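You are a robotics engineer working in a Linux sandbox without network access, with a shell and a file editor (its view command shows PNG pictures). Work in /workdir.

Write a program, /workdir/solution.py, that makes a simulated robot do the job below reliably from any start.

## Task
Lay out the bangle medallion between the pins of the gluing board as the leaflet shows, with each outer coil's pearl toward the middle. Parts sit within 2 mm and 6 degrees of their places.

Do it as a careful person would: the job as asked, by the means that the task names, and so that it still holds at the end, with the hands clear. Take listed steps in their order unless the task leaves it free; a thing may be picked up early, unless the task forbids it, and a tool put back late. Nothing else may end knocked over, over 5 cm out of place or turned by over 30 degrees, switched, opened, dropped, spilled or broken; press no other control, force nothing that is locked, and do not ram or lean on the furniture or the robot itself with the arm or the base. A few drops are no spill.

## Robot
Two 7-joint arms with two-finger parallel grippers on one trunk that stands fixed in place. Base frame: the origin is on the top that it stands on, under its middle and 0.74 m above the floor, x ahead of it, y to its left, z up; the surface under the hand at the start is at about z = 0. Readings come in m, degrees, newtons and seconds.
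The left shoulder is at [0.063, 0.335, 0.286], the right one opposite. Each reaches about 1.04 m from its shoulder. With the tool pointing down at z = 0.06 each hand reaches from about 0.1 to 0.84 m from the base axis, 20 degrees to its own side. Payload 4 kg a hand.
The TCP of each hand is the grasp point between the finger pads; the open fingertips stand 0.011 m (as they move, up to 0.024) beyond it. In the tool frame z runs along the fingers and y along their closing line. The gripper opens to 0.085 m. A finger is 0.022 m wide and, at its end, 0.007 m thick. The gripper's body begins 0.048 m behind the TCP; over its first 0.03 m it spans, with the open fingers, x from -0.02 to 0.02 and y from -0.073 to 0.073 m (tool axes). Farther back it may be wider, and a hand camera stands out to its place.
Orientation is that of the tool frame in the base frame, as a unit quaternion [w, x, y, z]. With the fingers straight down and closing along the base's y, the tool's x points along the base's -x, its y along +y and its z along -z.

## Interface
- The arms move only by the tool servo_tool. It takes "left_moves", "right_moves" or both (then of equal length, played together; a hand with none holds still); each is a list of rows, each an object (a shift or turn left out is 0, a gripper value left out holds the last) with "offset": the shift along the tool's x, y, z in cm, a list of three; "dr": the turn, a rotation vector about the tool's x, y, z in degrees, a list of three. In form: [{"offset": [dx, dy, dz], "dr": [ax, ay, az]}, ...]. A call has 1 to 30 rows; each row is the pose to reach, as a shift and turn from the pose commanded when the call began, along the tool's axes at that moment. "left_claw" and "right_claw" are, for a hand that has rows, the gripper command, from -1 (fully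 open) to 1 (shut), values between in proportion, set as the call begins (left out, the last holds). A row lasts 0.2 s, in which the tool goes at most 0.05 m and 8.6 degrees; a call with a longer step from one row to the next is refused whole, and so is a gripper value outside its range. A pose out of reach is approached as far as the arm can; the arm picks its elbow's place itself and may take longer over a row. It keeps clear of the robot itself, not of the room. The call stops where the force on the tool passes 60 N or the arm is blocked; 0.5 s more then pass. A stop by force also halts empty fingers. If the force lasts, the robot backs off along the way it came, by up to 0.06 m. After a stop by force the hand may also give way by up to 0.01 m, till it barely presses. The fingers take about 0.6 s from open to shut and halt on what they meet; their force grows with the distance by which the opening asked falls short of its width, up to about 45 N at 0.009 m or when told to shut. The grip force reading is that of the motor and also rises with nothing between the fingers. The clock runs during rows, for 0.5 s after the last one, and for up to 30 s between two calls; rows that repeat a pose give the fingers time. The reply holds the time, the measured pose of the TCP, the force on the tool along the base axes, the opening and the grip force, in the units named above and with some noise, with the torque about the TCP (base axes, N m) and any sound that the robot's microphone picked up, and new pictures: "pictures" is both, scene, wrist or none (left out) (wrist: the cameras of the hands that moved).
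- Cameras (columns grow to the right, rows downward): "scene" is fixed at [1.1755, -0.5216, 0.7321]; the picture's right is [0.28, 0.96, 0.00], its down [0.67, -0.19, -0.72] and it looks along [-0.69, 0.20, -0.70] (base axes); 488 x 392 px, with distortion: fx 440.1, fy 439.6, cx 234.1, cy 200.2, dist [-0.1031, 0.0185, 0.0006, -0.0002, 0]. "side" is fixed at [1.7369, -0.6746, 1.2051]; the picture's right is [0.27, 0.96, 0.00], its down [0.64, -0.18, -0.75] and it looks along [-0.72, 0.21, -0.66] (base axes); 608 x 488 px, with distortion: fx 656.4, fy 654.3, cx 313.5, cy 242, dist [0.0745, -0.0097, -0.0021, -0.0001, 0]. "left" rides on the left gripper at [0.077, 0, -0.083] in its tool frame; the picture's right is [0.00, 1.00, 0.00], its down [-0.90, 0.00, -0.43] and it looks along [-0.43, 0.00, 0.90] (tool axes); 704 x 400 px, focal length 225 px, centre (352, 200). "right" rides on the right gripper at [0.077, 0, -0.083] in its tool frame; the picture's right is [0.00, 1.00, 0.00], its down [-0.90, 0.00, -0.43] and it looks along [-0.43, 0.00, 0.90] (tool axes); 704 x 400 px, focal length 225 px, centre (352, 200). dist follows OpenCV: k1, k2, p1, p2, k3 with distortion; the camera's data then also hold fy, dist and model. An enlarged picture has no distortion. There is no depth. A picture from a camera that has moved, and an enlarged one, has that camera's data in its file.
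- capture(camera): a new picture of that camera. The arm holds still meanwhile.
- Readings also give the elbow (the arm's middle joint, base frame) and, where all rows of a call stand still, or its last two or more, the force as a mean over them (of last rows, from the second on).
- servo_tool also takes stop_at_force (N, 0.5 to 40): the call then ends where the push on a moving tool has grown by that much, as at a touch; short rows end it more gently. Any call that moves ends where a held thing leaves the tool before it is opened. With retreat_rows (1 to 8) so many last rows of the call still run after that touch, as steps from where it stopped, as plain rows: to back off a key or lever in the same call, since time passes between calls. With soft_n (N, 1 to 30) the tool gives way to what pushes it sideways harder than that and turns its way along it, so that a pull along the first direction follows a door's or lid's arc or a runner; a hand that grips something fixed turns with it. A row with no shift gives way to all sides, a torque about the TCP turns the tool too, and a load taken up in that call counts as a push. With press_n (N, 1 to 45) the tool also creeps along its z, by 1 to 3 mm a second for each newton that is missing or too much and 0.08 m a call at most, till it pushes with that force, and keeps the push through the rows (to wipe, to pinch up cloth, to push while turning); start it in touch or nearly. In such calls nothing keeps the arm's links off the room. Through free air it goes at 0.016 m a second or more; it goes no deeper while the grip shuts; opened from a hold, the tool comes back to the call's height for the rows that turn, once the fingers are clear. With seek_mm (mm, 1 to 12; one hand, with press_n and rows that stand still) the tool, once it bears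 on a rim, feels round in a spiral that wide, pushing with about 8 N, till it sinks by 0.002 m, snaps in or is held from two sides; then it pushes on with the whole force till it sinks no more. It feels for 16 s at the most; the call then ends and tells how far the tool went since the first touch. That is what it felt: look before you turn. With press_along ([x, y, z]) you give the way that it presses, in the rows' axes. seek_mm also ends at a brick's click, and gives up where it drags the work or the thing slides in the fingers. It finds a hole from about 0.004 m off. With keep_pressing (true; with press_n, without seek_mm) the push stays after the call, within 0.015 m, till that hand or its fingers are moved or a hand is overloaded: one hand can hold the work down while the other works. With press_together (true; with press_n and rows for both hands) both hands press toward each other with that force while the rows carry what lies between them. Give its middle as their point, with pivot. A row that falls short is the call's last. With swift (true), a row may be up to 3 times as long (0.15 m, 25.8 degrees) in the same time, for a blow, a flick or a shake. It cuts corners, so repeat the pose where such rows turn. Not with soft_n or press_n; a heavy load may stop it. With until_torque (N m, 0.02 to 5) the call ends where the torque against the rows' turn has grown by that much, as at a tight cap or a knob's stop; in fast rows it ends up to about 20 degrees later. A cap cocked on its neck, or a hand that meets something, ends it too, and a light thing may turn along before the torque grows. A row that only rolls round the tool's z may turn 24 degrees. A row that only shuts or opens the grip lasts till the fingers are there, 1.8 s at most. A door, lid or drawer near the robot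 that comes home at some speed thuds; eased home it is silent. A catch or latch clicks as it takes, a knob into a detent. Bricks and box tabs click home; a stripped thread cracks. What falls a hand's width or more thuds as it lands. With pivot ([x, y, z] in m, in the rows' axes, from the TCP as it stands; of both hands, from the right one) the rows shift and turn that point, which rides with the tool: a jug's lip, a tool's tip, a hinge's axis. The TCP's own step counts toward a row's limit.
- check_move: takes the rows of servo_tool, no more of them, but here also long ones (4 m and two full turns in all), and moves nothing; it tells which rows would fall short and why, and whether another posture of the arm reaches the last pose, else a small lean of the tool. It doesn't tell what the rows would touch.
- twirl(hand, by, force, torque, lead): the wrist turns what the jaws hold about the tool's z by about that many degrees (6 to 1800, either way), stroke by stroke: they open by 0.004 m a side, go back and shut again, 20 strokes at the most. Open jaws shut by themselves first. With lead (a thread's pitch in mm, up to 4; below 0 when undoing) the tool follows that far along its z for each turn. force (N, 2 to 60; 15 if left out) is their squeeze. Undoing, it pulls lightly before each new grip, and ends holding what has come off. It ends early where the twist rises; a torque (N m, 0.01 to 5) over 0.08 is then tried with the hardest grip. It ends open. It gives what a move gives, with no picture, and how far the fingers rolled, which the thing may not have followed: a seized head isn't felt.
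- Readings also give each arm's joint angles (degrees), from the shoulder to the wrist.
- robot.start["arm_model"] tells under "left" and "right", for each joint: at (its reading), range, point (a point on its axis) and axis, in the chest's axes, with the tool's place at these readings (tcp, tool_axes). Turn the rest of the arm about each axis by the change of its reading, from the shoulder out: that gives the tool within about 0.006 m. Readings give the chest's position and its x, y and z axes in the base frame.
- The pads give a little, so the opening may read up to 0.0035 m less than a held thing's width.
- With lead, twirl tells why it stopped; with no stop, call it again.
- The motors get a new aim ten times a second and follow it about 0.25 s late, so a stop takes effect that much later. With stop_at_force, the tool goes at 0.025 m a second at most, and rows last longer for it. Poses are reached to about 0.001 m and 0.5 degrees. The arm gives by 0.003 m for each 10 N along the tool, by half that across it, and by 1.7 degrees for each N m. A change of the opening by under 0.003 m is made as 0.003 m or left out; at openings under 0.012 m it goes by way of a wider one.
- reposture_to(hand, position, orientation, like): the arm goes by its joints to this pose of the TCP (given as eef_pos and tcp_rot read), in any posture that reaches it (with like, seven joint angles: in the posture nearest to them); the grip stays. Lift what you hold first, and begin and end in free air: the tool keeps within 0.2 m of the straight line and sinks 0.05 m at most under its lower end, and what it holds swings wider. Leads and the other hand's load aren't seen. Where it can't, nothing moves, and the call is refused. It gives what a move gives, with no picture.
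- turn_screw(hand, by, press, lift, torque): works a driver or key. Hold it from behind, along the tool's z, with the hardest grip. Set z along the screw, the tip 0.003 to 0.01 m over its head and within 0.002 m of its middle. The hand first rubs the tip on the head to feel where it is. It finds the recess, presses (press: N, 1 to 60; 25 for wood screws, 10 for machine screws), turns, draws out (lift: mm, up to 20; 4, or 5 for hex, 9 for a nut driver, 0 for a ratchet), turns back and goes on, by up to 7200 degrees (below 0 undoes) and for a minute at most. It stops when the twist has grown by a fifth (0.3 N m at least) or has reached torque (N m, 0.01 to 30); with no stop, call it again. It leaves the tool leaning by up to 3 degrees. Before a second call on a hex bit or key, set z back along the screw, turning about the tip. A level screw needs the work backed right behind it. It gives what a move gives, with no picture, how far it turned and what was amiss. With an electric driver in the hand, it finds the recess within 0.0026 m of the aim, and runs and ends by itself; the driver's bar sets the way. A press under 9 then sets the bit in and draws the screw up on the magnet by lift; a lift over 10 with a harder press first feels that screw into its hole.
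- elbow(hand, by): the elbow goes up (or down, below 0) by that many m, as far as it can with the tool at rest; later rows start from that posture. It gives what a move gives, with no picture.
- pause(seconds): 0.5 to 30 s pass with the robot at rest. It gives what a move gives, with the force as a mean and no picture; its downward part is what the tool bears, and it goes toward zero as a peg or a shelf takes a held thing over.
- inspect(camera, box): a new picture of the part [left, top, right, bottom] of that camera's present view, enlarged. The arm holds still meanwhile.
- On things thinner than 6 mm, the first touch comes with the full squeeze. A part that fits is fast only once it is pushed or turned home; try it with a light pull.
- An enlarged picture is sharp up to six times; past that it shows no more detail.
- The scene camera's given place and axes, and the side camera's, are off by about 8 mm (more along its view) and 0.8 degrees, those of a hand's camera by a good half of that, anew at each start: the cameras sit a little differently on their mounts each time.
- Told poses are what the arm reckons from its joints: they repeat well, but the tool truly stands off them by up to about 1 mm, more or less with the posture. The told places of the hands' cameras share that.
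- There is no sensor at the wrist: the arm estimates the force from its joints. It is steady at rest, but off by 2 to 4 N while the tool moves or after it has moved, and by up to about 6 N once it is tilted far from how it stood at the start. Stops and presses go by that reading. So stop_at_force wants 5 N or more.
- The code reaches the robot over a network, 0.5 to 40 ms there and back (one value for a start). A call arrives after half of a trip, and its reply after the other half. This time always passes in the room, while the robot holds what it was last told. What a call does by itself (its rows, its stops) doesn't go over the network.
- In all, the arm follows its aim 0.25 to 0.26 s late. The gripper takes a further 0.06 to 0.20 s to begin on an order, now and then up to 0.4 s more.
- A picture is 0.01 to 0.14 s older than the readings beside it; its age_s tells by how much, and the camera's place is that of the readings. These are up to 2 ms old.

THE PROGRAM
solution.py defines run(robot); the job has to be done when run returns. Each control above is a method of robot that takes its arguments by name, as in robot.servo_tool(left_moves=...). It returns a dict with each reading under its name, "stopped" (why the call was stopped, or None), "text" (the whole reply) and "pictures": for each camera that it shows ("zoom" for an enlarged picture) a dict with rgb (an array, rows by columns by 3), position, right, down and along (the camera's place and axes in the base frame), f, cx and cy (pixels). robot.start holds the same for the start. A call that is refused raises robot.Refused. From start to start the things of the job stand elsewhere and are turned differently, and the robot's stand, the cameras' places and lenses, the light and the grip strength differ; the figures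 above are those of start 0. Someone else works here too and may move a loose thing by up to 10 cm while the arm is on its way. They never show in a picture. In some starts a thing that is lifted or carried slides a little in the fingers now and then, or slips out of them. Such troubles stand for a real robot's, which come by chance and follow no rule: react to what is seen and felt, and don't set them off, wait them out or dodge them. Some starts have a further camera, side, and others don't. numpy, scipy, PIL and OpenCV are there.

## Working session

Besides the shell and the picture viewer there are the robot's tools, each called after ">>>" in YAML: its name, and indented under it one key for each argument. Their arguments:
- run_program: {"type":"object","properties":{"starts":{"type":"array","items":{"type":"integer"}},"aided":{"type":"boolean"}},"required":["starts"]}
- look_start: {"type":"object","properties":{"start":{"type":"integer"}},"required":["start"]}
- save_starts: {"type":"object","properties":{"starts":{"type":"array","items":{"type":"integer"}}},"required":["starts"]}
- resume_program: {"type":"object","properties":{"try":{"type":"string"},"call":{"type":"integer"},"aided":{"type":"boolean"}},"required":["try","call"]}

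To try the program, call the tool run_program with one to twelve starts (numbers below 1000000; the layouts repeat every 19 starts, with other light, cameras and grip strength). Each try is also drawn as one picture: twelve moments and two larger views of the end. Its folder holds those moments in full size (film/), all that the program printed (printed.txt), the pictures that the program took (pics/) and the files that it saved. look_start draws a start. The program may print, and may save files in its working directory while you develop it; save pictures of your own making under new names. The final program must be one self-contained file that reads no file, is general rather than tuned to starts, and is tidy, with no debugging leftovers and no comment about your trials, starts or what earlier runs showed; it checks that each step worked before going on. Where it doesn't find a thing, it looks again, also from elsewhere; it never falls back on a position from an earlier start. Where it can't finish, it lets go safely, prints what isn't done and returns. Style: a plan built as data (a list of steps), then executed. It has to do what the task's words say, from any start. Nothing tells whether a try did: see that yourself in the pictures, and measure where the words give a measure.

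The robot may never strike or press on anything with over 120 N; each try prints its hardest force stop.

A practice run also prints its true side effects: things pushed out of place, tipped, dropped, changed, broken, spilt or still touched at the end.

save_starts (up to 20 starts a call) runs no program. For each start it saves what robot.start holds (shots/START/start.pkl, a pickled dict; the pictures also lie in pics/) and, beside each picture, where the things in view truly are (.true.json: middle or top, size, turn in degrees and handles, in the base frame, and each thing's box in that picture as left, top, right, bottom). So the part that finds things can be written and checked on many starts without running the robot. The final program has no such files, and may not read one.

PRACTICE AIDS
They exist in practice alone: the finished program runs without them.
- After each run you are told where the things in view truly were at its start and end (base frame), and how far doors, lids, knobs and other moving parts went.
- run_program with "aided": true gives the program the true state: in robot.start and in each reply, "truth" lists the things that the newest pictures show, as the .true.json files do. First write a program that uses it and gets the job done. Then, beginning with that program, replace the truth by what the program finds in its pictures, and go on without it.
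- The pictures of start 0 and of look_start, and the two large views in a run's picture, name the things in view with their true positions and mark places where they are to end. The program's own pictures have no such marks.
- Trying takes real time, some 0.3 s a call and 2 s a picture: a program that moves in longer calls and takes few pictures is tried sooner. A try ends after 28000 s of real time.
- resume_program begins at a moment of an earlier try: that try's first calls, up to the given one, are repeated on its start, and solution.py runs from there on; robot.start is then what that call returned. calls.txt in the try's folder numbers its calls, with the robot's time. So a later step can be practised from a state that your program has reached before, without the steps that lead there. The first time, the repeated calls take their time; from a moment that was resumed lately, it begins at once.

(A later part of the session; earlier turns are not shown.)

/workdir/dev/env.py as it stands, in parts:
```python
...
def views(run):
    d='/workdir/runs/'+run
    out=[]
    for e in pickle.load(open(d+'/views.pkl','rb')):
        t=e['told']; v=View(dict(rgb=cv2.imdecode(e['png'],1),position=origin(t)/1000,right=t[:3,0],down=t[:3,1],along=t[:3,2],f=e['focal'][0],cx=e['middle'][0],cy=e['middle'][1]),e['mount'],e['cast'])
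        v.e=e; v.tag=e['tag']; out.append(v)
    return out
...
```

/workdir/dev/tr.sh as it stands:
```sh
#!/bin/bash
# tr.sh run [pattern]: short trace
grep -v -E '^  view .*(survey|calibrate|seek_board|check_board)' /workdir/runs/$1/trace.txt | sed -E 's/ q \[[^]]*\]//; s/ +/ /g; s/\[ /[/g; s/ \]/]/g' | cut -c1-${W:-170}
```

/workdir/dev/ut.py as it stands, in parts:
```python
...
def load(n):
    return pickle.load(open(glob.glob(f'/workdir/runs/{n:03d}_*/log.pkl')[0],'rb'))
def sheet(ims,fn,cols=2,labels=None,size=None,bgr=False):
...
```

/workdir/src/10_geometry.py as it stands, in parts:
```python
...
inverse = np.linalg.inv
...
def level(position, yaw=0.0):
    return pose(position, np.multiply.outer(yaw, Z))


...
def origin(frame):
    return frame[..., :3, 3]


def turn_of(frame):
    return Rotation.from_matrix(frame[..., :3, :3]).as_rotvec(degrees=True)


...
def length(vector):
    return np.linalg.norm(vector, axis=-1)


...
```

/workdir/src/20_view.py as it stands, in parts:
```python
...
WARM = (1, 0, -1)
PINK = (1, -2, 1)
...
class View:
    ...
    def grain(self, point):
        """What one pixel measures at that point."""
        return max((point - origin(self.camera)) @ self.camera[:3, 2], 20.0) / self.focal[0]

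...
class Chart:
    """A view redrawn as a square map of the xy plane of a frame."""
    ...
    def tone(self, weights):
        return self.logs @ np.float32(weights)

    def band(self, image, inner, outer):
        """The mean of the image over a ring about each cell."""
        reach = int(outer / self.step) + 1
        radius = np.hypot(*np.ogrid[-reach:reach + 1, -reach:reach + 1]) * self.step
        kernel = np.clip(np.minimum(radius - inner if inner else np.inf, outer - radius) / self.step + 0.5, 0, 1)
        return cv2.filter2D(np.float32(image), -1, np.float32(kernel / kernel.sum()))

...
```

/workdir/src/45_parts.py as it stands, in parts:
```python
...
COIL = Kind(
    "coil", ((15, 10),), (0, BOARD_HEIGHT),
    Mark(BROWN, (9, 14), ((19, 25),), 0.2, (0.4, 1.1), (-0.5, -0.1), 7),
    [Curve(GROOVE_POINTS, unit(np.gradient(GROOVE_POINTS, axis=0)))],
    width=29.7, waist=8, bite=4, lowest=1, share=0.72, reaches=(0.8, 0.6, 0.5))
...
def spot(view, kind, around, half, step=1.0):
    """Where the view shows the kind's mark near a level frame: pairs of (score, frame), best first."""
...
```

```bash
cd /workdir && W=210 dev/tr.sh 012_start1
```

```text
 refit [494.54 -451.17 24.53] -134.44 share 0.83/383
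 refit [495.46 -452.09 18.53] -134.35 share 0.76/404
 refit [496.29 -450.3 17.92] -134.82 share 0.84/439
 refit [497.22 -449.64 17.62] -135.04 share 0.74/365
 refit [497.07 -449.21 17.75] -135.06 share 0.84/397
mount [-3.03 -1.1 6.55 -0.11 0.18 0.69] board [497.09 -449.49 17.89] -135.00 cast [0.01 -0.02 0.01]
survey cpu 10.3 co(562,-564,0) co(627,-522,0) pe(468,-291,12) co(657,-471,0) co(623,-339,0) ha(387,-317,0) co(517,-627,0) po(305,-404,0) co(623,-604,0) co(680,-566,0) co(733,-458,0) ce(471,-194,0) ba(281,-306,1
== centre piece
 view 14 look_down_at c31 t45 p[436.4 -133.7 82.6] h120 tw92 lean0 wr443 F [0.1 -0.3 1.7] op 85.3/0
 locate centre piece at [471.7 -196.9 1.3] yaw -0.0 lean 0.0 moved [0.9 -2.4 1.3] -0.0 share 0.99/119 TRUTH d[0.7 1.1] z1
 locate centre piece at [471.7 -196.9 1.3] yaw -0.0 lean 0.0 moved [0.9 -2.4 1.3] -0.0 share 0.99/119 TRUTH d[0.7 1.1] z1
 made out [471.71 -196.93 1.27 -0. 0. -0.01] cpu 0.6
 grip p[471.7 -196.9 28.7] h125 tw107 lean0 wr439 held [0. 0. 27.5] cpu 0.4
 view 15 pick c33 t48 p[472.1 -198. 72.9] h125 tw107 lean0 wr446 F [-0.8 0.7 1.1] op 42.4/0
 locate centre piece at [471.4 -196.8 0.2] yaw -0.0 lean 0.0 moved [-0.3 0.1 -1.] 0.0 share 1.00/120 TRUTH d[0.4 1.2] z0
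 lower True err [0.1 0. 0.] F [-0.4 0. 0.2]
 picked op 29.6/19 [0.1 0.2 27.8]
 board [496.7 -449.48 17.6] -134.98 share 0.51/249
 view 17 check_hold c40 t56 p[497.5 -449.6 77.3] h95 tw109 lean0 wr464 F [-1.6 1. 0.6] op 29.6/18
 locate centre piece at [497.7 -449.1 49.7] yaw -30.2 lean 0.4 moved [0.4 0.6 0.1] -0.0 share 0.70/84 TRUTH d[-0.3 0.9] z1 tilt 1
 held [-0.5 -0.2 27.6]
 lower True err [-0.1 -0. 0.4] F [0.5 1.6 2.3]
 view 18 check_hold c45 t60 p[496.6 -450.1 46.1] h95 tw110 lean0 wr458 F [0.5 1.6 2.3] op 29.6/18
 locate centre piece at [496.9 -449.7 18.8] yaw -30.0 lean 0.4 moved [0. -0.2 0.3] -0.0 share 0.64/77 TRUTH d[-0.1 1.3] z1 tilt 1
 held [-0.2 -0.2 27.3]
 view 19 verify c49 t64 p[496.7 -450.1 72.2] h95 tw110 lean0 wr464 F [0.1 1.6 -0.2] op 34.9/0
 locate centre piece at [497. -449.8 18.5] yaw -135.0 lean 0.0 moved [0.2 -0.3 0.9] -0.0 share 0.77/92 TRUTH d[-0. 1.2] z0
 seated centre piece True [0. 0.4 0.9] lean 0.0 
== coil 1
 view 20 look_down_at c51 t65 p[561.8 -496.2 81.7] h90 tw108 lean0 wr541 F [-0.3 1.6 1.] op 85.3/0
 locate coil at [565.4 -562.5 0.5] yaw -101.8 lean 0.0 moved [3.3 1.9 0.5] -101.8 share 1.00/124 TRUTH d[1.4 2.5] z1 dyaw 0.2
 locate coil at [565.4 -562.5 0.5] yaw -101.8 lean 0.0 moved [3.3 1.9 0.5] -101.8 share 1.00/124 TRUTH d[1.4 2.5] z1 dyaw 0.2
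 made out [565.42 -562.55 0.51 -0. -0. -101.78] cpu 0.2
 grip p[565.4 -562.5 28.5] h85 tw109 lean0 wr558 held [0. 0. 27.9] cpu 0.7
 view 21 pick c53 t68 p[565.6 -562.1 72.1] h85 tw109 lean0 wr563 F [0. 0. 0.1] op 43.3/0
 locate coil at [564.7 -563. 0.2] yaw -102.0 lean 0.0 moved [-0.7 -0.5 -0.3] -0.2 share 1.00/124 TRUTH d[0.7 2.] z0 dyaw -0.0
 lower True err [0.3 -0.1 0.1] F [-0.4 0.5 0.1]
 picked op 29.2/18 [0.1 0.4 28.]
 board [497.15 -449.06 17.67] -134.99 share 0.53/189
 view 23 check_hold c63 t80 p[461.6 -482.5 75.9] h-128 tw252 lean0 wr442 F [0. -0.4 0.6] op 29.2/18
 locate coil at [462.7 -481. 47.6] yaw 47.2 lean 0.1 moved [0.9 1.8 -0.3] 2.3 share 0.88/109 TRUTH d[0.7 1.] z-0 dyaw 1.2
 held [2.1 0.1 28.3]
 lower True err [-0.1 0. 0.] F [1.2 0.6 0.5]
 view 24 check_hold c73 t88 p[461.2 -485.3 55.8] h-128 tw252 lean0 wr439 F [1.2 0.6 0.5] op 29.2/18
 locate coil at [462.1 -483.6 27.8] yaw 47.1 lean 0.1 moved [-0.2 0.2 0.3] 2.3 share 0.86/107 TRUTH d[0.1 0.4] z-0 dyaw 1.1
 held [2.1 -0.3 28.]
 view 25 verify c82 t95 p[461.8 -486.2 72.1] h-128 tw253 lean1 wr444 F [0.6 2.1 -1.4] op 34.4/0
 locate coil at [462.3 -484. 18.5] yaw 51.3 lean 0.0 moved [-0.1 -0.2 0.8] 6.2 share 0.96/119 TRUTH d[0.3 1.] z0 dyaw 0.3
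 seated coil 1 False [-0.3 -0. 0.8] lean 0.0 yaw 6.2
 view 26 look_down_at c84 t96 p[409.3 -527.5 99.7] h-140 tw248 lean0 wr418 F [-1.1 1.2 1.] op 85.3/0
 board [497.2 -449.56 17.66] -135.01 share 0.76/103
 locate coil at [462. -484.4 18.5] yaw 50.8 lean 0.0 moved [-0.4 -0.6 0.9] 5.7 share 0.98/122 TRUTH d[0. 0.6] z1 dyaw -0.2
 locate coil at [462. -484.4 18.5] yaw 50.7 lean 0.0 moved [-0.4 -0.6 0.5] 50.7 share 0.98/122 TRUTH d[0. 0.6] z1 dyaw -0.3
 made out [462.05 -484.38 18.54 -0. -0. 50.76] cpu 0.2
 seated coil 1 False [-0.4 0.2 0.9] lean 0.0 yaw 5.8
 recovered
 view 28 look_down_at c88 t98 p[409.6 -527.5 100.4] h-140 tw249 lean0 wr419 F [0.4 0.7 1.3] op 85.3/0
 locate coil at [461.7 -484.5 18.6] yaw 50.3 lean 0.0 moved [-0.3 -0.1 0.] -0.5 share 1.00/124 TRUTH d[-0.3 0.5] z1 dyaw -0.7
 locate coil at [461.7 -484.5 18.6] yaw 50.2 lean 0.0 moved [-0.3 -0.1 0.6] 50.2 share 1.00/124 TRUTH d[-0.3 0.5] z1 dyaw -0.8
 made out [461.71 -484.45 18.59 -0. -0. 50.26] cpu 0.3
 grip p[461. -485.1 50.6] h-135 tw236 lean15 wr473 held [9.2 0. 30.6] cpu 0.4
 view 29 pick c90 t100 p[460.9 -486. 74.3] h-135 tw236 lean15 wr478 F [-1. -0.3 0.8] op 43.3/0
 locate coil at [462.6 -483.6 18.5] yaw 51.8 lean 0.0 moved [0.9 0.9 -0.1] 1.5 share 0.89/110 TRUTH d[0.6 1.4] z0 dyaw 0.8
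 lower True err [-0.1 -0. 0.] F [-1.2 0.8 1.8]
 STOPPED stopped in row 2 (right hand): the held thing left the tool; the commanded pose is now the measured one p[461.3 -483.6 67.3] h-135 tw236 lean15 wr473 goal p[462.1 -484.1 81.3] h-135 tw236 lean15 wr476 
!! pick the arm stopped short (stopped in row 2 (right hand): the held thing left the tool; the commanded pose is now the measured one)
 recovered
 view 30 look_down_at c98 t108 p[438.8 -483.7 100.] h-150 tw231 lean0 wr426 F [1.4 1.7 0.5] op 85.3/0
 refit [496.85 -449.99 17.65] -135.05 share 0.59/269
survey cpu 8.5 co(627,-522,0) co(657,-471,0) pe(468,-290,12) co(624,-340,0) ha(388,-316,0) co(517,-627,0) po(306,-405,0) co(623,-605,0) co(681,-566,0) co(733,-457,0) ba(282,-306,16) ba(348,-234,16) ba(216,-379,
 view 39 look_down_at c114 t132 p[639.5 -454.7 82.] h80 tw92 lean0 wr603 F [0.2 0. 1.3] op 85.3/0
 locate coil at [626.1 -520.9 0.4] yaw 48.0 lean 0.0 moved [-0.7 1.6 0.4] 48.0 share 1.00/124 TRUTH d[0.1 0.1] z0 dyaw -2.0
 locate coil at [626.1 -520.9 0.4] yaw 48.0 lean 0.0 moved [-0.7 1.6 0.4] 48.0 share 1.00/124 TRUTH d[0.1 0.1] z0 dyaw -2.0
 made out [626.11 -520.86 0.37 -0. -0. 48.01] cpu 0.2
 grip p[626.1 -520.9 28.3] h95 tw113 lean0 wr600 held [0. -0. 27.9] cpu 0.7
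 view 40 pick c116 t135 p[625.9 -520.4 72.5] h95 tw113 lean0 wr605 F [0.3 2.5 1.2] op 43.3/0
 locate coil at [626.4 -521.1 0.3] yaw 49.3 lean 0.0 moved [0.3 -0.3 -0.] 1.2 share 0.99/123 TRUTH d[0.4 -0.1] z0 dyaw -0.7
 lower True err [0.3 -0.3 -0.1] F [-0.5 1.8 1.4]
 picked op 29.6/18 [-0.6 0. 28.9]
 board [497.29 -449.98 18.65] -135.01 share 0.48/237
 view 42 check_hold c123 t143 p[461.9 -484.6 76.4] h92 tw112 lean0 wr441 F [0.1 -0.3 2.1] op 29.6/18
 locate coil at [461.9 -483.9 47.4] yaw 46.7 lean 0.3 moved [0. 0.2 -0.1] 2.0 share 0.94/116 TRUTH d[-0.1 0.1] z0 dyaw -0.3
 held [-0.8 0. 29.]
 lower True err [-0.2 -0.1 0.4] F [0.1 -0.4 3.5]
 view 43 check_hold c130 t148 p[462.5 -485.5 57.1] h92 tw112 lean0 wr438 F [0.1 -0.4 3.5] op 29.6/18
 locate coil at [462.1 -484.9 27.9] yaw 47.8 lean 0.2 moved [-0.3 -0.1 -0.2] 2.8 share 0.92/114 TRUTH d[0.1 0.1] z-0 dyaw -0.2
 held [-0.8 0.4 29.2]
 view 44 verify c135 t153 p[463.4 -485.4 70.5] h92 tw112 lean1 wr445 F [0.5 -0.1 0.6] op 34.4/0
 locate coil NONE
 view 45 look_down_at c137 t154 p[450.6 -417.2 100.5] h99 tw112 lean0 wr419 F [0. -0.3 0.7] op 85.3/0
 board [496.96 -449.71 17.99] -134.92 share 0.64/222
 locate coil at [460.9 -480.4 24.5] yaw -84.9 lean 20.6 moved [-1.7 4.3 3.4] -84.9 share 0.77/96 TRUTH d[-2.1 6.6] z6 dyaw -137.9
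 locate coil at [460.9 -480.4 24.5] yaw -84.7 lean 20.6 moved [-1.6 4.3 3.4] -85.3 share 0.78/97 TRUTH d[-2.1 6.6] z7 dyaw -137.7
 locate coil at [460.9 -480.4 24.6] yaw -83.8 lean 20.7 moved [-1.7 4.3 0.5] -83.8 share 0.77/95 TRUTH d[-2.1 6.6] z7 dyaw -136.8
 locate coil at [463.2 -485.3 23.6] yaw -85.3 lean 15.2 moved [0.6 -0.6 -0.5] -82.7 share 0.76/94 TRUTH d[0.2 1.7] z6 dyaw -138.3
 locate coil at [463.4 -485.5 24.6] yaw -79.4 lean 16.6 moved [0.8 -0.8 0.5] -79.4 share 0.74/92 TRUTH d[0.4 1.5] z7 dyaw -132.4
 locate coil at [459.8 -480.6 28.] yaw -56.6 lean 24.0 moved [-2.8 4.1 1.2] -61.6 share 0.78/97 TRUTH d[-2.2 4.4] z0 dyaw -104.6
 made out [460.91 -480.37 24.51 8.91 20.72 -82.58] cpu 3.5
 seated coil 1 False [1.9 3.9 6.5] lean 20.6 yaw -129.8
 recovered
 view 47 look_down_at c141 t160 p[474.1 -385.2 98.9] h110 tw117 lean0 wr437 F [0.3 -0.2 0.3] op 85.3/0
 refit [497.62 -449.55 17.63] -134.93 share 0.60/290
survey cpu 8.9 co(461,-480,25) pe(469,-291,12) co(658,-471,0) co(624,-340,0) ha(388,-317,0) co(518,-625,0) po(305,-403,0) co(623,-605,0) co(680,-566,0) co(733,-458,0) ba(281,-306,16) ba(348,-233,16) ba(215,-377
 view 56 look_down_at c157 t186 p[472.3 -412. 105.7] h80 tw90 lean0 wr442 F [-0.9 1.1 1.6] op 85.3/0
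 locate coil at [460.2 -480.7 26.4] yaw -70.2 lean 20.6 moved [-0.7 -0.3 1.9] 14.5 share 0.80/99 TRUTH d[-2.8 6.3] z8 dyaw -123.2
 made out [460.21 -480.71 26.38 11.02 18.99 -69.07] cpu 0.3
 grip p[463.5 -487.7 54.6] h115 tw145 lean25 wr537 held [5. -0. 28.8] cpu 0.5
 view 57 pick c159 t189 p[464. -488.3 75.7] h115 tw146 lean25 wr540 F [1.5 3.5 0.7] op 43.3/0
 locate coil NONE
!! pick it is no longer where it was
 recovered
 view 58 look_down_at c162 t192 p[444.9 -405.6 98.9] h140 tw151 lean0 wr411 F [-1.1 -0.3 2.7] op 85.3/0
 refit [497.12 -449.46 17.9] -134.95 share 0.59/297
survey cpu 9.4 co(460,-481,26) pe(468,-291,12) co(657,-471,0) co(625,-339,0) ha(388,-317,0) co(517,-627,0) po(306,-403,0) co(623,-604,0) co(681,-566,0) co(733,-458,0) ba(282,-306,16) ba(347,-233,16) ba(216,-378
 view 67 look_down_at c178 t219 p[472.2 -413. 108.] h80 tw91 lean0 wr441 F [1.3 0.4 0.] op 85.3/0
 locate coil at [460.9 -480.5 26.4] yaw -72.6 lean 20.6 moved [0.7 0.2 -0.] -2.4 share 0.75/93 TRUTH d[-2.1 6.5] z8 dyaw -125.6
 made out [460.86 -480.54 26.37 10.68 19.28 -71.3] cpu 0.3
 grip p[461.6 -482. 57.3] h115 tw140 lean10 wr475 held [3.8 -0. 30.8] cpu 0.5
 view 68 pick c180 t222 p[461.8 -482.2 74.4] h115 tw140 lean10 wr478 F [0.7 1.8 0.1] op 42.8/0
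 locate coil NONE
!! pick it is no longer where it was
 recovered
 view 69 look_down_at c183 t225 p[452.8 -397.2 100.1] h130 tw139 lean0 wr418 F [0.3 0.8 0.8] op 85.3/0
 refit [497.09 -449.65 18.09] -134.97 share 0.57/287
survey cpu 9.0 co(461,-481,26) pe(470,-291,12) co(657,-471,0) co(625,-340,0) ha(388,-317,0) co(517,-627,0) po(306,-403,0) co(623,-605,0) co(681,-566,0) co(733,-458,0) ba(282,-306,16) ba(348,-233,16) ba(216,-377
 view 78 look_down_at c199 t250 p[472.4 -412.6 107.6] h80 tw91 lean0 wr442 F [-0.4 1. 2.6] op 85.3/0
 locate coil at [461.2 -480.8 26.] yaw -82.6 lean 20.6 moved [0.4 -0.3 -0.4] -10.0 share 0.76/94 TRUTH d[-1.8 6.2] z8 dyaw -135.6
 made out [461.24 -480.82 26.01 9.23 20.48 -80.62] cpu 0.2
 grip p[461.6 -481.6 55.3] h115 tw132 lean5 wr418 held [-3.5 -0. 29.1] cpu 0.5
 view 79 pick c201 t253 p[461.8 -481.6 73.4] h115 tw133 lean5 wr421 F [-0.1 1.6 0.7] op 42.8/0
 locate coil NONE
!! pick it is no longer where it was
 recovered
```

```bash
cd /workdir/dev && cat > t15.py <<'E'
from env import *
M=pickle.load(open(f'/workdir/runs/{sys.argv[1]}/moves.pkl','rb'))
q0=None
for b,g,a,n,who,q in M[int(sys.argv[2]):int(sys.argv[3])]:
    print('%-12s'%who,n,'asked',origin(g-b).round(1),turn_of(g@inverse(b)).round(1),'went',origin(a-b).round(1),'err',origin(a-g).round(1),turn_of(a@inverse(g)).round(1),'dq',(q-q0).round(1) if q0 is not None and n==1 else ''); q0=q
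E
python t15.py 012_start1 20 62 | sed -E 's/ +/ /g; s/\[ /[/g; s/ \]/]/g'
```

```text
travel 11 asked [25.9 -252.6 0.4] [0. -0. -29.8] went [26. -252.7 1.9] err [0.1 -0.1 1.5] [-0.3 -0.3 -0.2] dq 
place 1 asked [0. -0. 0.] [0. -0. 0.] went [0. 0.1 -0.1] err [0. 0.1 -0.1] [-0.1 0.1 0.2] dq [0.1 0. 0.1 0.1 0.1 -0.1 -0.1]
place 3 asked [-0.8 -0.6 -21.5] [0.4 0.3 0.1] went [-0.8 -0.5 -21.9] err [0. 0.1 -0.4] [-0.1 0.3 -0.1] dq 
g 3 asked [-0. -0.1 -9.6] [0.1 -0.3 0.1] went [-0.1 -0.1 -8.8] err [-0.1 -0. 0.8] [0.3 0.1 -0.1] dq 
settle 1 asked [0.1 0. -0.8] [-0.3 -0.1 0.1] went [0. 0. -0.4] err [-0.1 -0. 0.4] [0.1 -0.4 -0.1] dq [0.2 -0.2 0.2 0.5 0.2 -0.9 -0.3]
settle 1 asked [0. 0.3 -0.8] [-0.1 0.4 0.1] went [-0.1 0. -0.3] err [-0.1 -0.3 0.5] [-0.3 -0. -0.1] dq [0.6 0.1 0.4 -0.2 0.2 0.4 -0.4]
let_go 4 asked [0. 0. 0.] [-0. -0. -0.] went [0.3 0.2 -0.9] err [0.3 0.2 -0.9] [0. 0. 0.3] dq 
let_go 4 asked [-0. -0. 27.6] [-0. -0. -0.] went [-0.1 -0.2 27.3] err [-0.1 -0.2 -0.3] [-0. 0. 0.] dq 
travel 3 asked [65.4 -46. 9.6] [0. -0.2 -5.3] went [65.1 -46.1 9.5] err [-0.3 -0.1 -0.1] [0.2 0.3 0.2] dq 
travel 2 asked [3.6 -66.3 -9.2] [-0.2 -0.3 -5.2] went [3.8 -65.9 -9.6] err [0.2 0.4 -0.4] [-0.1 -0.2 -0.3] dq 
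lower 2 asked [-0.9 -0.9 -27.9] [0.1 0.2 0.3] went [-0.6 -1.3 -28.] err [0.3 -0.4 -0.1] [0. 0.3 0.2] dq 
g 4 asked [-0.3 0.4 -15.9] [-0. -0.3 -0.2] went [-0.7 0.6 -15.8] err [-0.4 0.2 0.1] [-0.1 -0.1 0.2] dq 
settle 1 asked [0.4 -0.2 -0.1] [0.1 0.1 -0.2] went [0.9 -0.3 0.1] err [0.5 -0.1 0.2] [-0.1 -0.1 -0.3] dq [0.1 0.1 0.2 -0.2 -0.1 0.1 -0.3]
settle 1 asked [-0.5 0.1 -0.2] [0.1 0.1 0.3] went [-1.1 0.3 -0.4] err [-0.6 0.2 -0.2] [-0.1 -0.1 -0.3] dq [0. -0.1 0. 0.3 0. -0.2 -0.1]
settle 1 asked [0.6 -0.2 0.2] [0.1 0.1 0.3] went [0.9 -0.3 0.3] err [0.3 -0.1 0.1] [0.3 -0.3 0.2] dq [-0.5 0.2 -0.5 -0.4 -0.2 0.2 1.]
pick 4 asked [0. 0. 0.] [-0. -0. -0.] went [0. 0. -0.1] err [0. 0. -0.1] [-0. -0. -0.] dq 
pick 5 asked [0. 0. 47.8] [-0. -0. -0.] went [0.5 -0.5 48.1] err [0.5 -0.5 0.3] [0.1 0.2 0.] dq 
travel 19 asked [-103.7 79.6 -0.3] [0.3 -0.2 146.8] went [-103.9 81.1 -0.4] err [-0.2 1.5 -0.1] [-0.1 -0. -0.1] dq 
place 1 asked [0. 0. 0.] [0. 0. 0.] went [0.1 -0.2 0.1] err [0.1 -0.2 0.1] [-0. 0. -0.] dq [0. 0. 0. 0. 0. 0. 0.]
place 2 asked [-0.4 -2.6 -10.2] [0.1 0. 0.1] went [-0.7 -3. -10.5] err [-0.3 -0.4 -0.3] [-0.1 -0. -0.1] dq 
settle 1 asked [0.3 0.4 0.3] [0.1 0. 0.1] went [0. -0.1 0.4] err [-0.3 -0.5 0.1] [-0.1 -0. -0.1] dq [-0.1 0. 0. 0. 0. 0. 0.]
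settle 1 asked [0.3 0.5 -0.1] [0.1 0. 0.1] went [0.4 0.9 0.] err [0.1 0.4 0.1] [0.5 0.2 0.4] dq [-0.3 0.4 -0.4 -0.6 -0.6 0.5 1.2]
settle 1 asked [-0.1 -0.4 -0.1] [-0.5 -0.2 -0.4] went [0.7 -0.2 -0.6] err [0.8 0.2 -0.5] [-0.1 -0. -0.2] dq [0.5 -0.4 0.5 0.5 0.6 -0.5 -1.2]
settle 1 asked [-0.8 -0.2 0.5] [0.1 0. 0.2] went [-0.7 -1.3 1.1] err [0.1 -1.1 0.6] [-0.1 -0. -0.2] dq [-0.2 -0.1 -0.1 -0.1 -0.1 0.1 0.2]
settle 1 asked [-0.1 1.1 -0.6] [0.1 0. 0.2] went [-0.2 1.5 -1.] err [-0.1 0.4 -0.4] [-0.1 -0. -0.2] dq [0.2 0. 0.2 0.2 0.1 -0.2 -0.3]
settle 1 asked [0.1 -0.4 0.4] [0.1 0. 0.2] went [0.2 0.1 0.] err [0.1 0.5 -0.4] [0.1 0.5 0.3] dq [0. 0.4 -0.2 -0.5 -0.4 0.7 0.9]
g 3 asked [-0.1 -0.5 -9.6] [-0.1 -0.5 -0.3] went [-0.2 -0.5 -9.6] err [-0.1 0. 0.] [-0.1 -0. -0.2] dq 
settle 1 asked [0.4 -0.3 -0.] [0.1 0. 0.2] went [1.1 -0.6 0.4] err [0.7 -0.3 0.4] [-0.1 -0. -0.2] dq [0. 0.1 0. -0.2 -0.1 0.1 0.2]
settle 1 asked [-0.7 0.3 -0.4] [0.1 0. 0.2] went [-1.6 0.5 -0.3] err [-0.9 0.2 0.1] [0.4 -0.3 0.3] dq [-0.6 0.1 -0.3 0.2 -0.1 -0.3 0.7]
settle 1 asked [0.9 -0.2 -0.1] [-0.4 0.3 -0.3] went [1.4 -0.4 0.] err [0.5 -0.2 0.1] [-0.1 -0. -0.2] dq [0.6 -0.2 0.4 -0.2 0.1 0.2 -0.7]
settle 1 asked [-0.5 0.2 -0.1] [0.1 0. 0.2] went [-1.5 0.6 0.2] err [-1. 0.4 0.3] [-0.1 -0. -0.1] dq [0. -0.1 0. 0.3 0. -0.1 -0.2]
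settle 1 asked [1. -0.4 -0.3] [0.1 0. 0.1] went [1.8 -0.6 -0.2] err [0.8 -0.2 0.1] [0. 0.2 0.2] dq [0.1 0.4 -0.1 -0.7 -0.2 0.5 0.8]
settle 1 asked [-0.8 0.2 -0.1] [-0. -0.2 -0.2] went [-1.3 0.1 -0.2] err [-0.5 -0.1 -0.1] [0. 0.2 0.2] dq [-0.1 -0.1 0. 0.3 0. -0.1 -0.1]
let_go 4 asked [0. 0. 0.] [-0. 0. -0.] went [0.1 0. 0.] err [0.1 0. 0.] [-0. 0. -0.] dq 
let_go 3 asked [0. -0. 16.9] [-0. 0. -0.] went [0.6 -0.5 16.4] err [0.6 -0.5 -0.5] [0. -0. 0.] dq 
travel 2 asked [-51.7 -41.5 27.3] [-0. -0.6 -12.2] went [-52.5 -41.3 27.6] err [-0.8 0.2 0.3] [-0.3 -0.1 -0.1] dq 
recover 2 asked [0. 0. 12.] [0. 0. -0.] went [-0.1 0.3 11.9] err [-0.1 0.3 -0.1] [0. -0. 0.] dq 
travel 1 asked [0.5 -1.1 -11.3] [0.3 0.1 0.1] went [0.4 -0.3 -11.2] err [-0.1 0.8 0.1] [0.2 -0.3 -0.1] dq [0.3 1.2 1.1 0.5 1.1 -1.5 -0.4]
travel 3 asked [51.4 42.4 -25.9] [-10.4 11.3 5.1] went [51.3 41.5 -26.1] err [-0.1 -0.9 -0.2] [-0.1 0.2 -0.2] dq 
lower 1 asked [1. 1.7 -7.8] [0.1 -0.2 0.2] went [1.2 2. -7.8] err [0.2 0.3 0.] [0.3 0.1 -0.1] dq [0.1 0.7 0.3 0.4 0.4 -1.1 -0.5]
g 5 asked [-0.2 -0.3 -16.] [-0.3 -0.1 0.1] went [0.2 -0.4 -16.5] err [0.4 -0.1 -0.5] [-0. 0.2 0.5] dq 
settle 1 asked [-0.4 0.1 0.5] [0. -0.2 -0.5] went [-0.5 0.1 0.5] err [-0.1 -0. 0.] [-0.3 -0.2 -0.1] dq [0. -0.3 0.1 0.4 0.1 -0.6 -0.8]
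```

```bash
cd /workdir/dev && cat > t16.py <<'E'
from env import *
M=pickle.load(open(f'/workdir/runs/{sys.argv[1]}/moves.pkl','rb'))
c=None;R=[]
for k,(b,g,a,n,who,q) in enumerate(M[1:]):
    if c is None: c=b
    c=c@inverse(b)@g
    d=np.r_[origin(a-c),turn_of(a@inverse(c))]
    if 20<k<75: print(k,who,n,d.round(1),'   err',origin(a-g).round(1))
    if length(origin(a-g))>5: c=a
    else: R.append([*d,*origin(a-g)])
R=np.array(R); print(R.mean(0),R.std(0))
E
python t16.py 012_start1 | sed -E 's/ +/ /g; s/\[ /[/g; s/ \]/]/g' | tail -40
```

```text
36 travel 19 [-1.8 0.8 0.5 -0.1 0.3 -0.1] err [-0.2 1.5 -0.1]
37 place 1 [-1.7 0.6 0.6 -0.1 0.3 -0.1] err [0.1 -0.2 0.1]
38 place 2 [-2.1 0.2 0.3 -0.3 0.2 -0.2] err [-0.3 -0.4 -0.3]
39 settle 1 [-2.4 -0.2 0.4 -0.4 0.2 -0.3] err [-0.3 -0.5 0.1]
40 settle 1 [-2.4 0.2 0.6 0.2 0.3 0.2] err [0.1 0.4 0.1]
41 settle 1 [-1.6 0.5 0.1 0. 0.3 0.] err [0.8 0.2 -0.5]
42 settle 1 [-1.5 -0.6 0.7 -0.1 0.3 -0.2] err [0.1 -1.1 0.6]
43 settle 1 [-1.7 -0.1 0.3 -0.2 0.2 -0.4] err [-0.1 0.4 -0.4]
44 settle 1 [-1.6 0.4 -0. -0.1 0.7 -0.] err [0.1 0.5 -0.4]
45 g 3 [-1.9 0.4 -0. -0.2 0.7 -0.2] err [-0.1 0. 0.]
46 settle 1 [-1.2 0.1 0.4 -0.3 0.6 -0.3] err [0.7 -0.3 0.4]
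47 settle 1 [-2.1 0.3 0.5 0. 0.3 -0.] err [-0.9 0.2 0.1]
48 settle 1 [-1.6 0. 0.7 -0.1 0.3 -0.2] err [0.5 -0.2 0.1]
49 settle 1 [-2.5 0.4 1. -0.2 0.2 -0.3] err [-1. 0.4 0.3]
50 settle 1 [-1.7 0.2 1.1 -0.2 0.4 -0.1] err [0.8 -0.2 0.1]
51 settle 1 [-2.2 0. 1.1 -0.1 0.6 0.1] err [-0.5 -0.1 -0.1]
52 let_go 4 [-2.1 0. 1.1 -0.1 0.6 0.1] err [0.1 0. 0.]
53 let_go 3 [-1.3 -0.4 0.5 -0.1 0.6 0.1] err [0.6 -0.5 -0.5]
54 travel 2 [-1.8 -0.2 1.4 -0.5 0.4 -0.] err [-0.8 0.2 0.3]
55 recover 2 [-1.8 0.2 1.3 -0.5 0.4 -0.] err [-0.1 0.3 -0.1]
56 travel 1 [-1.9 0.9 1.4 -0.2 0.2 -0.1] err [-0.1 0.8 0.1]
57 travel 3 [-2. -0.2 0.8 -0.4 0.4 -0.3] err [-0.1 -0.9 -0.2]
58 lower 1 [-1.9 0. 0.9 -0. 0.5 -0.4] err [0.2 0.3 0.]
59 g 5 [-1.6 -0.1 0.4 -0.1 0.7 0.1] err [0.4 -0.1 -0.5]
60 settle 1 [-1.7 -0.2 0.4 -0.4 0.5 -0.] err [-0.1 -0. 0.]
61 pick 4 [-1.4 0. 1.7 -0.5 0.2 0.] err [0.3 0.2 1.3]
62 pick 3 [-2.2 0.8 -12.3 -0.1 0.1 0.1] err [-0.8 0.5 -14.]
63 recover 2 [-0.4 -0.1 0.1 -0.1 -0. 0.] err [-0.4 -0.1 0.1]
64 travel 4 [0.4 -0. 0.6 -0.3 -0.2 -0.1] err [0.8 0. 0.6]
65 survey 3 [-0.5 0. 0.1 -0.3 -0.2 -0.1] err [-0.8 -0.1 -0.5]
66 travel 6 [-0.4 0.4 0.1 0.3 -0. -0.1] err [0.8 -0.6 -0.2]
67 travel 3 [-0.7 -0.8 0.7 -0. -0. -0.1] err [-0.2 -1.1 0.7]
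68 travel 23 [0.6 -0. 1.3 -0. -0.2 -0.1] err [1. 0.9 0.7]
69 travel 3 [0.4 0. 1.5 -0. 0.2 -0.1] err [-0.2 -0.1 0.5]
70 travel 8 [0.4 0.2 1.3 -0.2 0.2 0.2] err [0.8 0.5 0.2]
71 travel 2 [0.5 0.6 1.5 0.1 0.1 -0.1] err [-0.2 0.5 -0.]
72 lower 2 [0.3 0.5 0.9 0.2 0. 0.1] err [-0.1 -0.2 -0.7]
73 g 4 [0.5 0.3 0.8 0.3 0. 0.2] err [0.3 -0.3 -0.1]
74 pick 4 [0.4 0.1 1.8 -0.2 0.2 0.2] err [-0.1 -0.2 1.]
[-0.6 -0.13 0.77 -0.14 0.15 0.07 0.04 0.02 0.01] [1.16 0.66 1.01 0.2 0.25 0.33 0.47 0.5 0.53]
```

```bash
cd /workdir/dev && cat > t17.py <<'E'
from env import *
ims=[]
for run,idx,c in (('012_start1',range(30,39),(462,-484.5)),('011_start1',range(86,94),(462.3,-414.6))):
    V=views(run)
    for i in idx:
        v=V[i]
        if v.e['centre'] is None: continue
        ch=Chart(v,level([497,-450,25]),140,1.0); m=COIL.mark; tone=ch.tone(m.tone)
        sc=ch.band(tone,*m.ring)-ch.band(tone,*m.beside[0]); cell=(np.array(c)-[497,-450]+140).round().astype(int)
        col=ch.band(ch.logs,*m.ring)[tuple(cell)]
        print(i,v.tag,'grain %.2f'%v.grain(np.array([497,-450,25])),ch.seen[tuple(cell)],'score %.2f'%sc[cell[0]-3:cell[0]+4,cell[1]-3:cell[1]+4].max(),'warm %.2f pink %.2f'%(col@WARM,col@PINK))
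        if ch.seen[tuple(cell)] and len(ims)<6: ims+= [(np.exp(ch.logs)-10).clip(0,255).astype(np.uint8),np.uint8(np.clip(128+tone*200+150,0,255))]
sheet(ims,'a.png',4,size=(420,420))
E
python t17.py
```

```text
30 look_down_at grain 0.53 True score 0.55 warm 0.64 pink -0.23
32 survey grain 0.85 True score 0.49 warm 0.56 pink -0.20
34 survey grain 0.85 True score 0.51 warm 0.62 pink -0.22
36 survey grain 0.85 True score 0.35 warm 0.40 pink -0.15
38 survey grain 0.84 True score 0.38 warm 0.42 pink -0.16
87 survey grain 0.85 True score 0.75 warm 0.62 pink -0.23
89 survey grain 0.85 True score 0.72 warm 0.66 pink -0.23
91 survey grain 0.85 True score 0.65 warm 0.64 pink -0.23
93 survey grain 0.84 True score 0.68 warm 0.61 pink -0.23
```

View /workdir/dev/a.png

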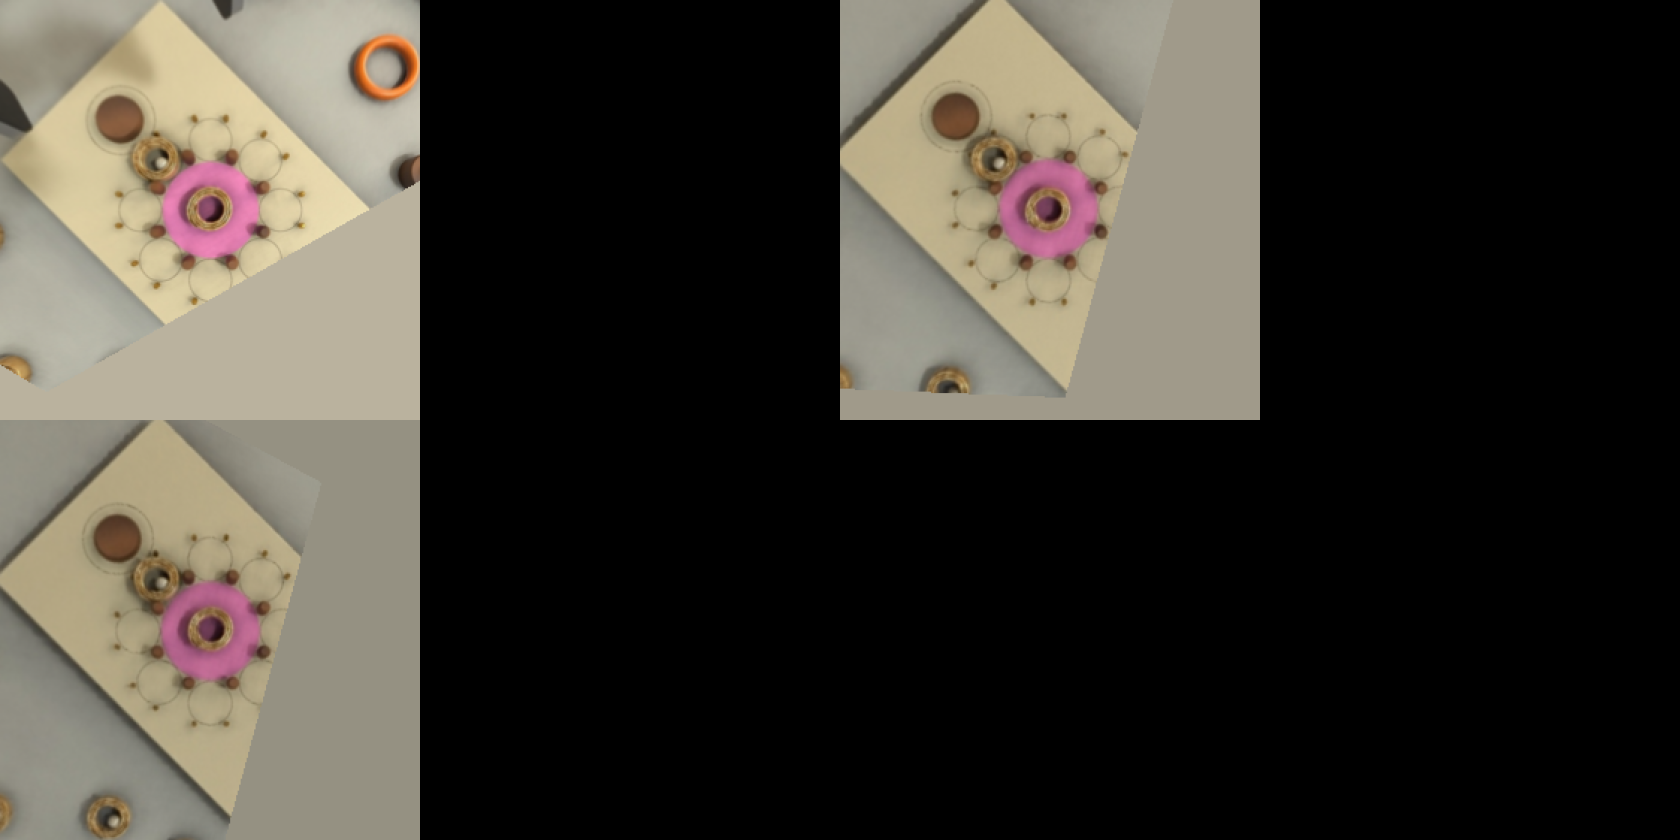

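```bash
cd /workdir/dev && grep '^survey' ../runs/012_start1/trace.txt | head -2; cat > t18.py <<'E'
from env import *
V=views('012_start1')
for i in (32,34):
    for z in (0,18):
        print(i,z,[(round(s,2),*origin(f)[:2].round().tolist()) for s,f in spot(V[i],COIL,level([497,-450,z]),450,1.25)])
E
python t18.py
```

```text
survey cpu 10.3 co(562,-564,0) co(627,-522,0) pe(468,-291,12) co(657,-471,0) co(623,-339,0) ha(387,-317,0) co(517,-627,0) po(305,-404,0) co(623,-604,0) co(680,-566,0) co(733,-458,0) ce(471,-194,0) ba(281,-306,16) ba(347,-233,16) ba(216,-377,16) leaflet (array([ 288., -594.,    0.,    0.,    0.,   48.]), 215) rests 3
survey cpu 8.5 co(627,-522,0) co(657,-471,0) pe(468,-290,12) co(624,-340,0) ha(388,-316,0) co(517,-627,0) po(306,-405,0) co(623,-605,0) co(681,-566,0) co(733,-457,0) ba(282,-306,16) ba(348,-234,16) ba(216,-379,16) co(478,-36,0) leaflet (array([ 288., -594.,    0.,    0.,    0.,   48.]), 215) rests 3
32 0 [(np.float32(0.53), 517.0, -630.0), (np.float32(0.27), 190.0, -395.0), (np.float32(0.21), 207.0, -410.0), (np.float32(0.17), 468.0, -491.0), (np.float32(0.17), 81.0, -520.0), (np.float32(0.17), 201.0, -642.0), (np.float32(0.12), 67.0, -390.0), (np.float32(0.11), 110.0, -554.0), (np.float32(0.08), 47.0, -439.0), (np.float32(0.08), 86.0, -548.0), (np.float32(0.07), 164.0, -595.0), (np.float32(0.07), 122.0, -316.0), (np.float32(0.06), 140.0, -538.0), (np.float32(-0.02), 137.0, -350.0), (np.float32(-0.03), 107.0, -379.0), (np.float32(-0.04), 77.0, -410.0)]
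32 18 [(np.float32(0.58), 513.0, -618.0), (np.float32(0.27), 201.0, -396.0), (np.float32(0.26), 467.0, -489.0), (np.float32(0.2), 218.0, -411.0), (np.float32(0.18), 212.0, -634.0), (np.float32(0.16), 177.0, -589.0), (np.float32(0.14), 98.0, -516.0), (np.float32(0.11), 82.0, -394.0), (np.float32(0.09), 124.0, -549.0), (np.float32(0.07), 138.0, -322.0), (np.float32(0.07), 47.0, -456.0), (np.float32(0.02), 123.0, -381.0), (np.float32(0.02), 64.0, -440.0), (np.float32(0.01), 233.0, -392.0), (np.float32(-0.05), 146.0, -359.0), (np.float32(-0.05), 93.0, -411.0)]
34 0 [(np.float32(0.78), 681.0, -566.0), (np.float32(0.72), 623.0, -605.0), (np.float32(0.68), 627.0, -522.0), (np.float32(0.65), 657.0, -471.0), (np.float32(0.63), 517.0, -628.0), (np.float32(0.28), 803.0, -645.0), (np.float32(0.26), 463.0, -489.0)]
34 18 [(np.float32(0.77), 674.0, -561.0), (np.float32(0.73), 620.0, -599.0), (np.float32(0.66), 622.0, -519.0), (np.float32(0.64), 652.0, -470.0), (np.float32(0.62), 518.0, -618.0), (np.float32(0.28), 791.0, -636.0), (np.float32(0.25), 467.0, -488.0)]
```

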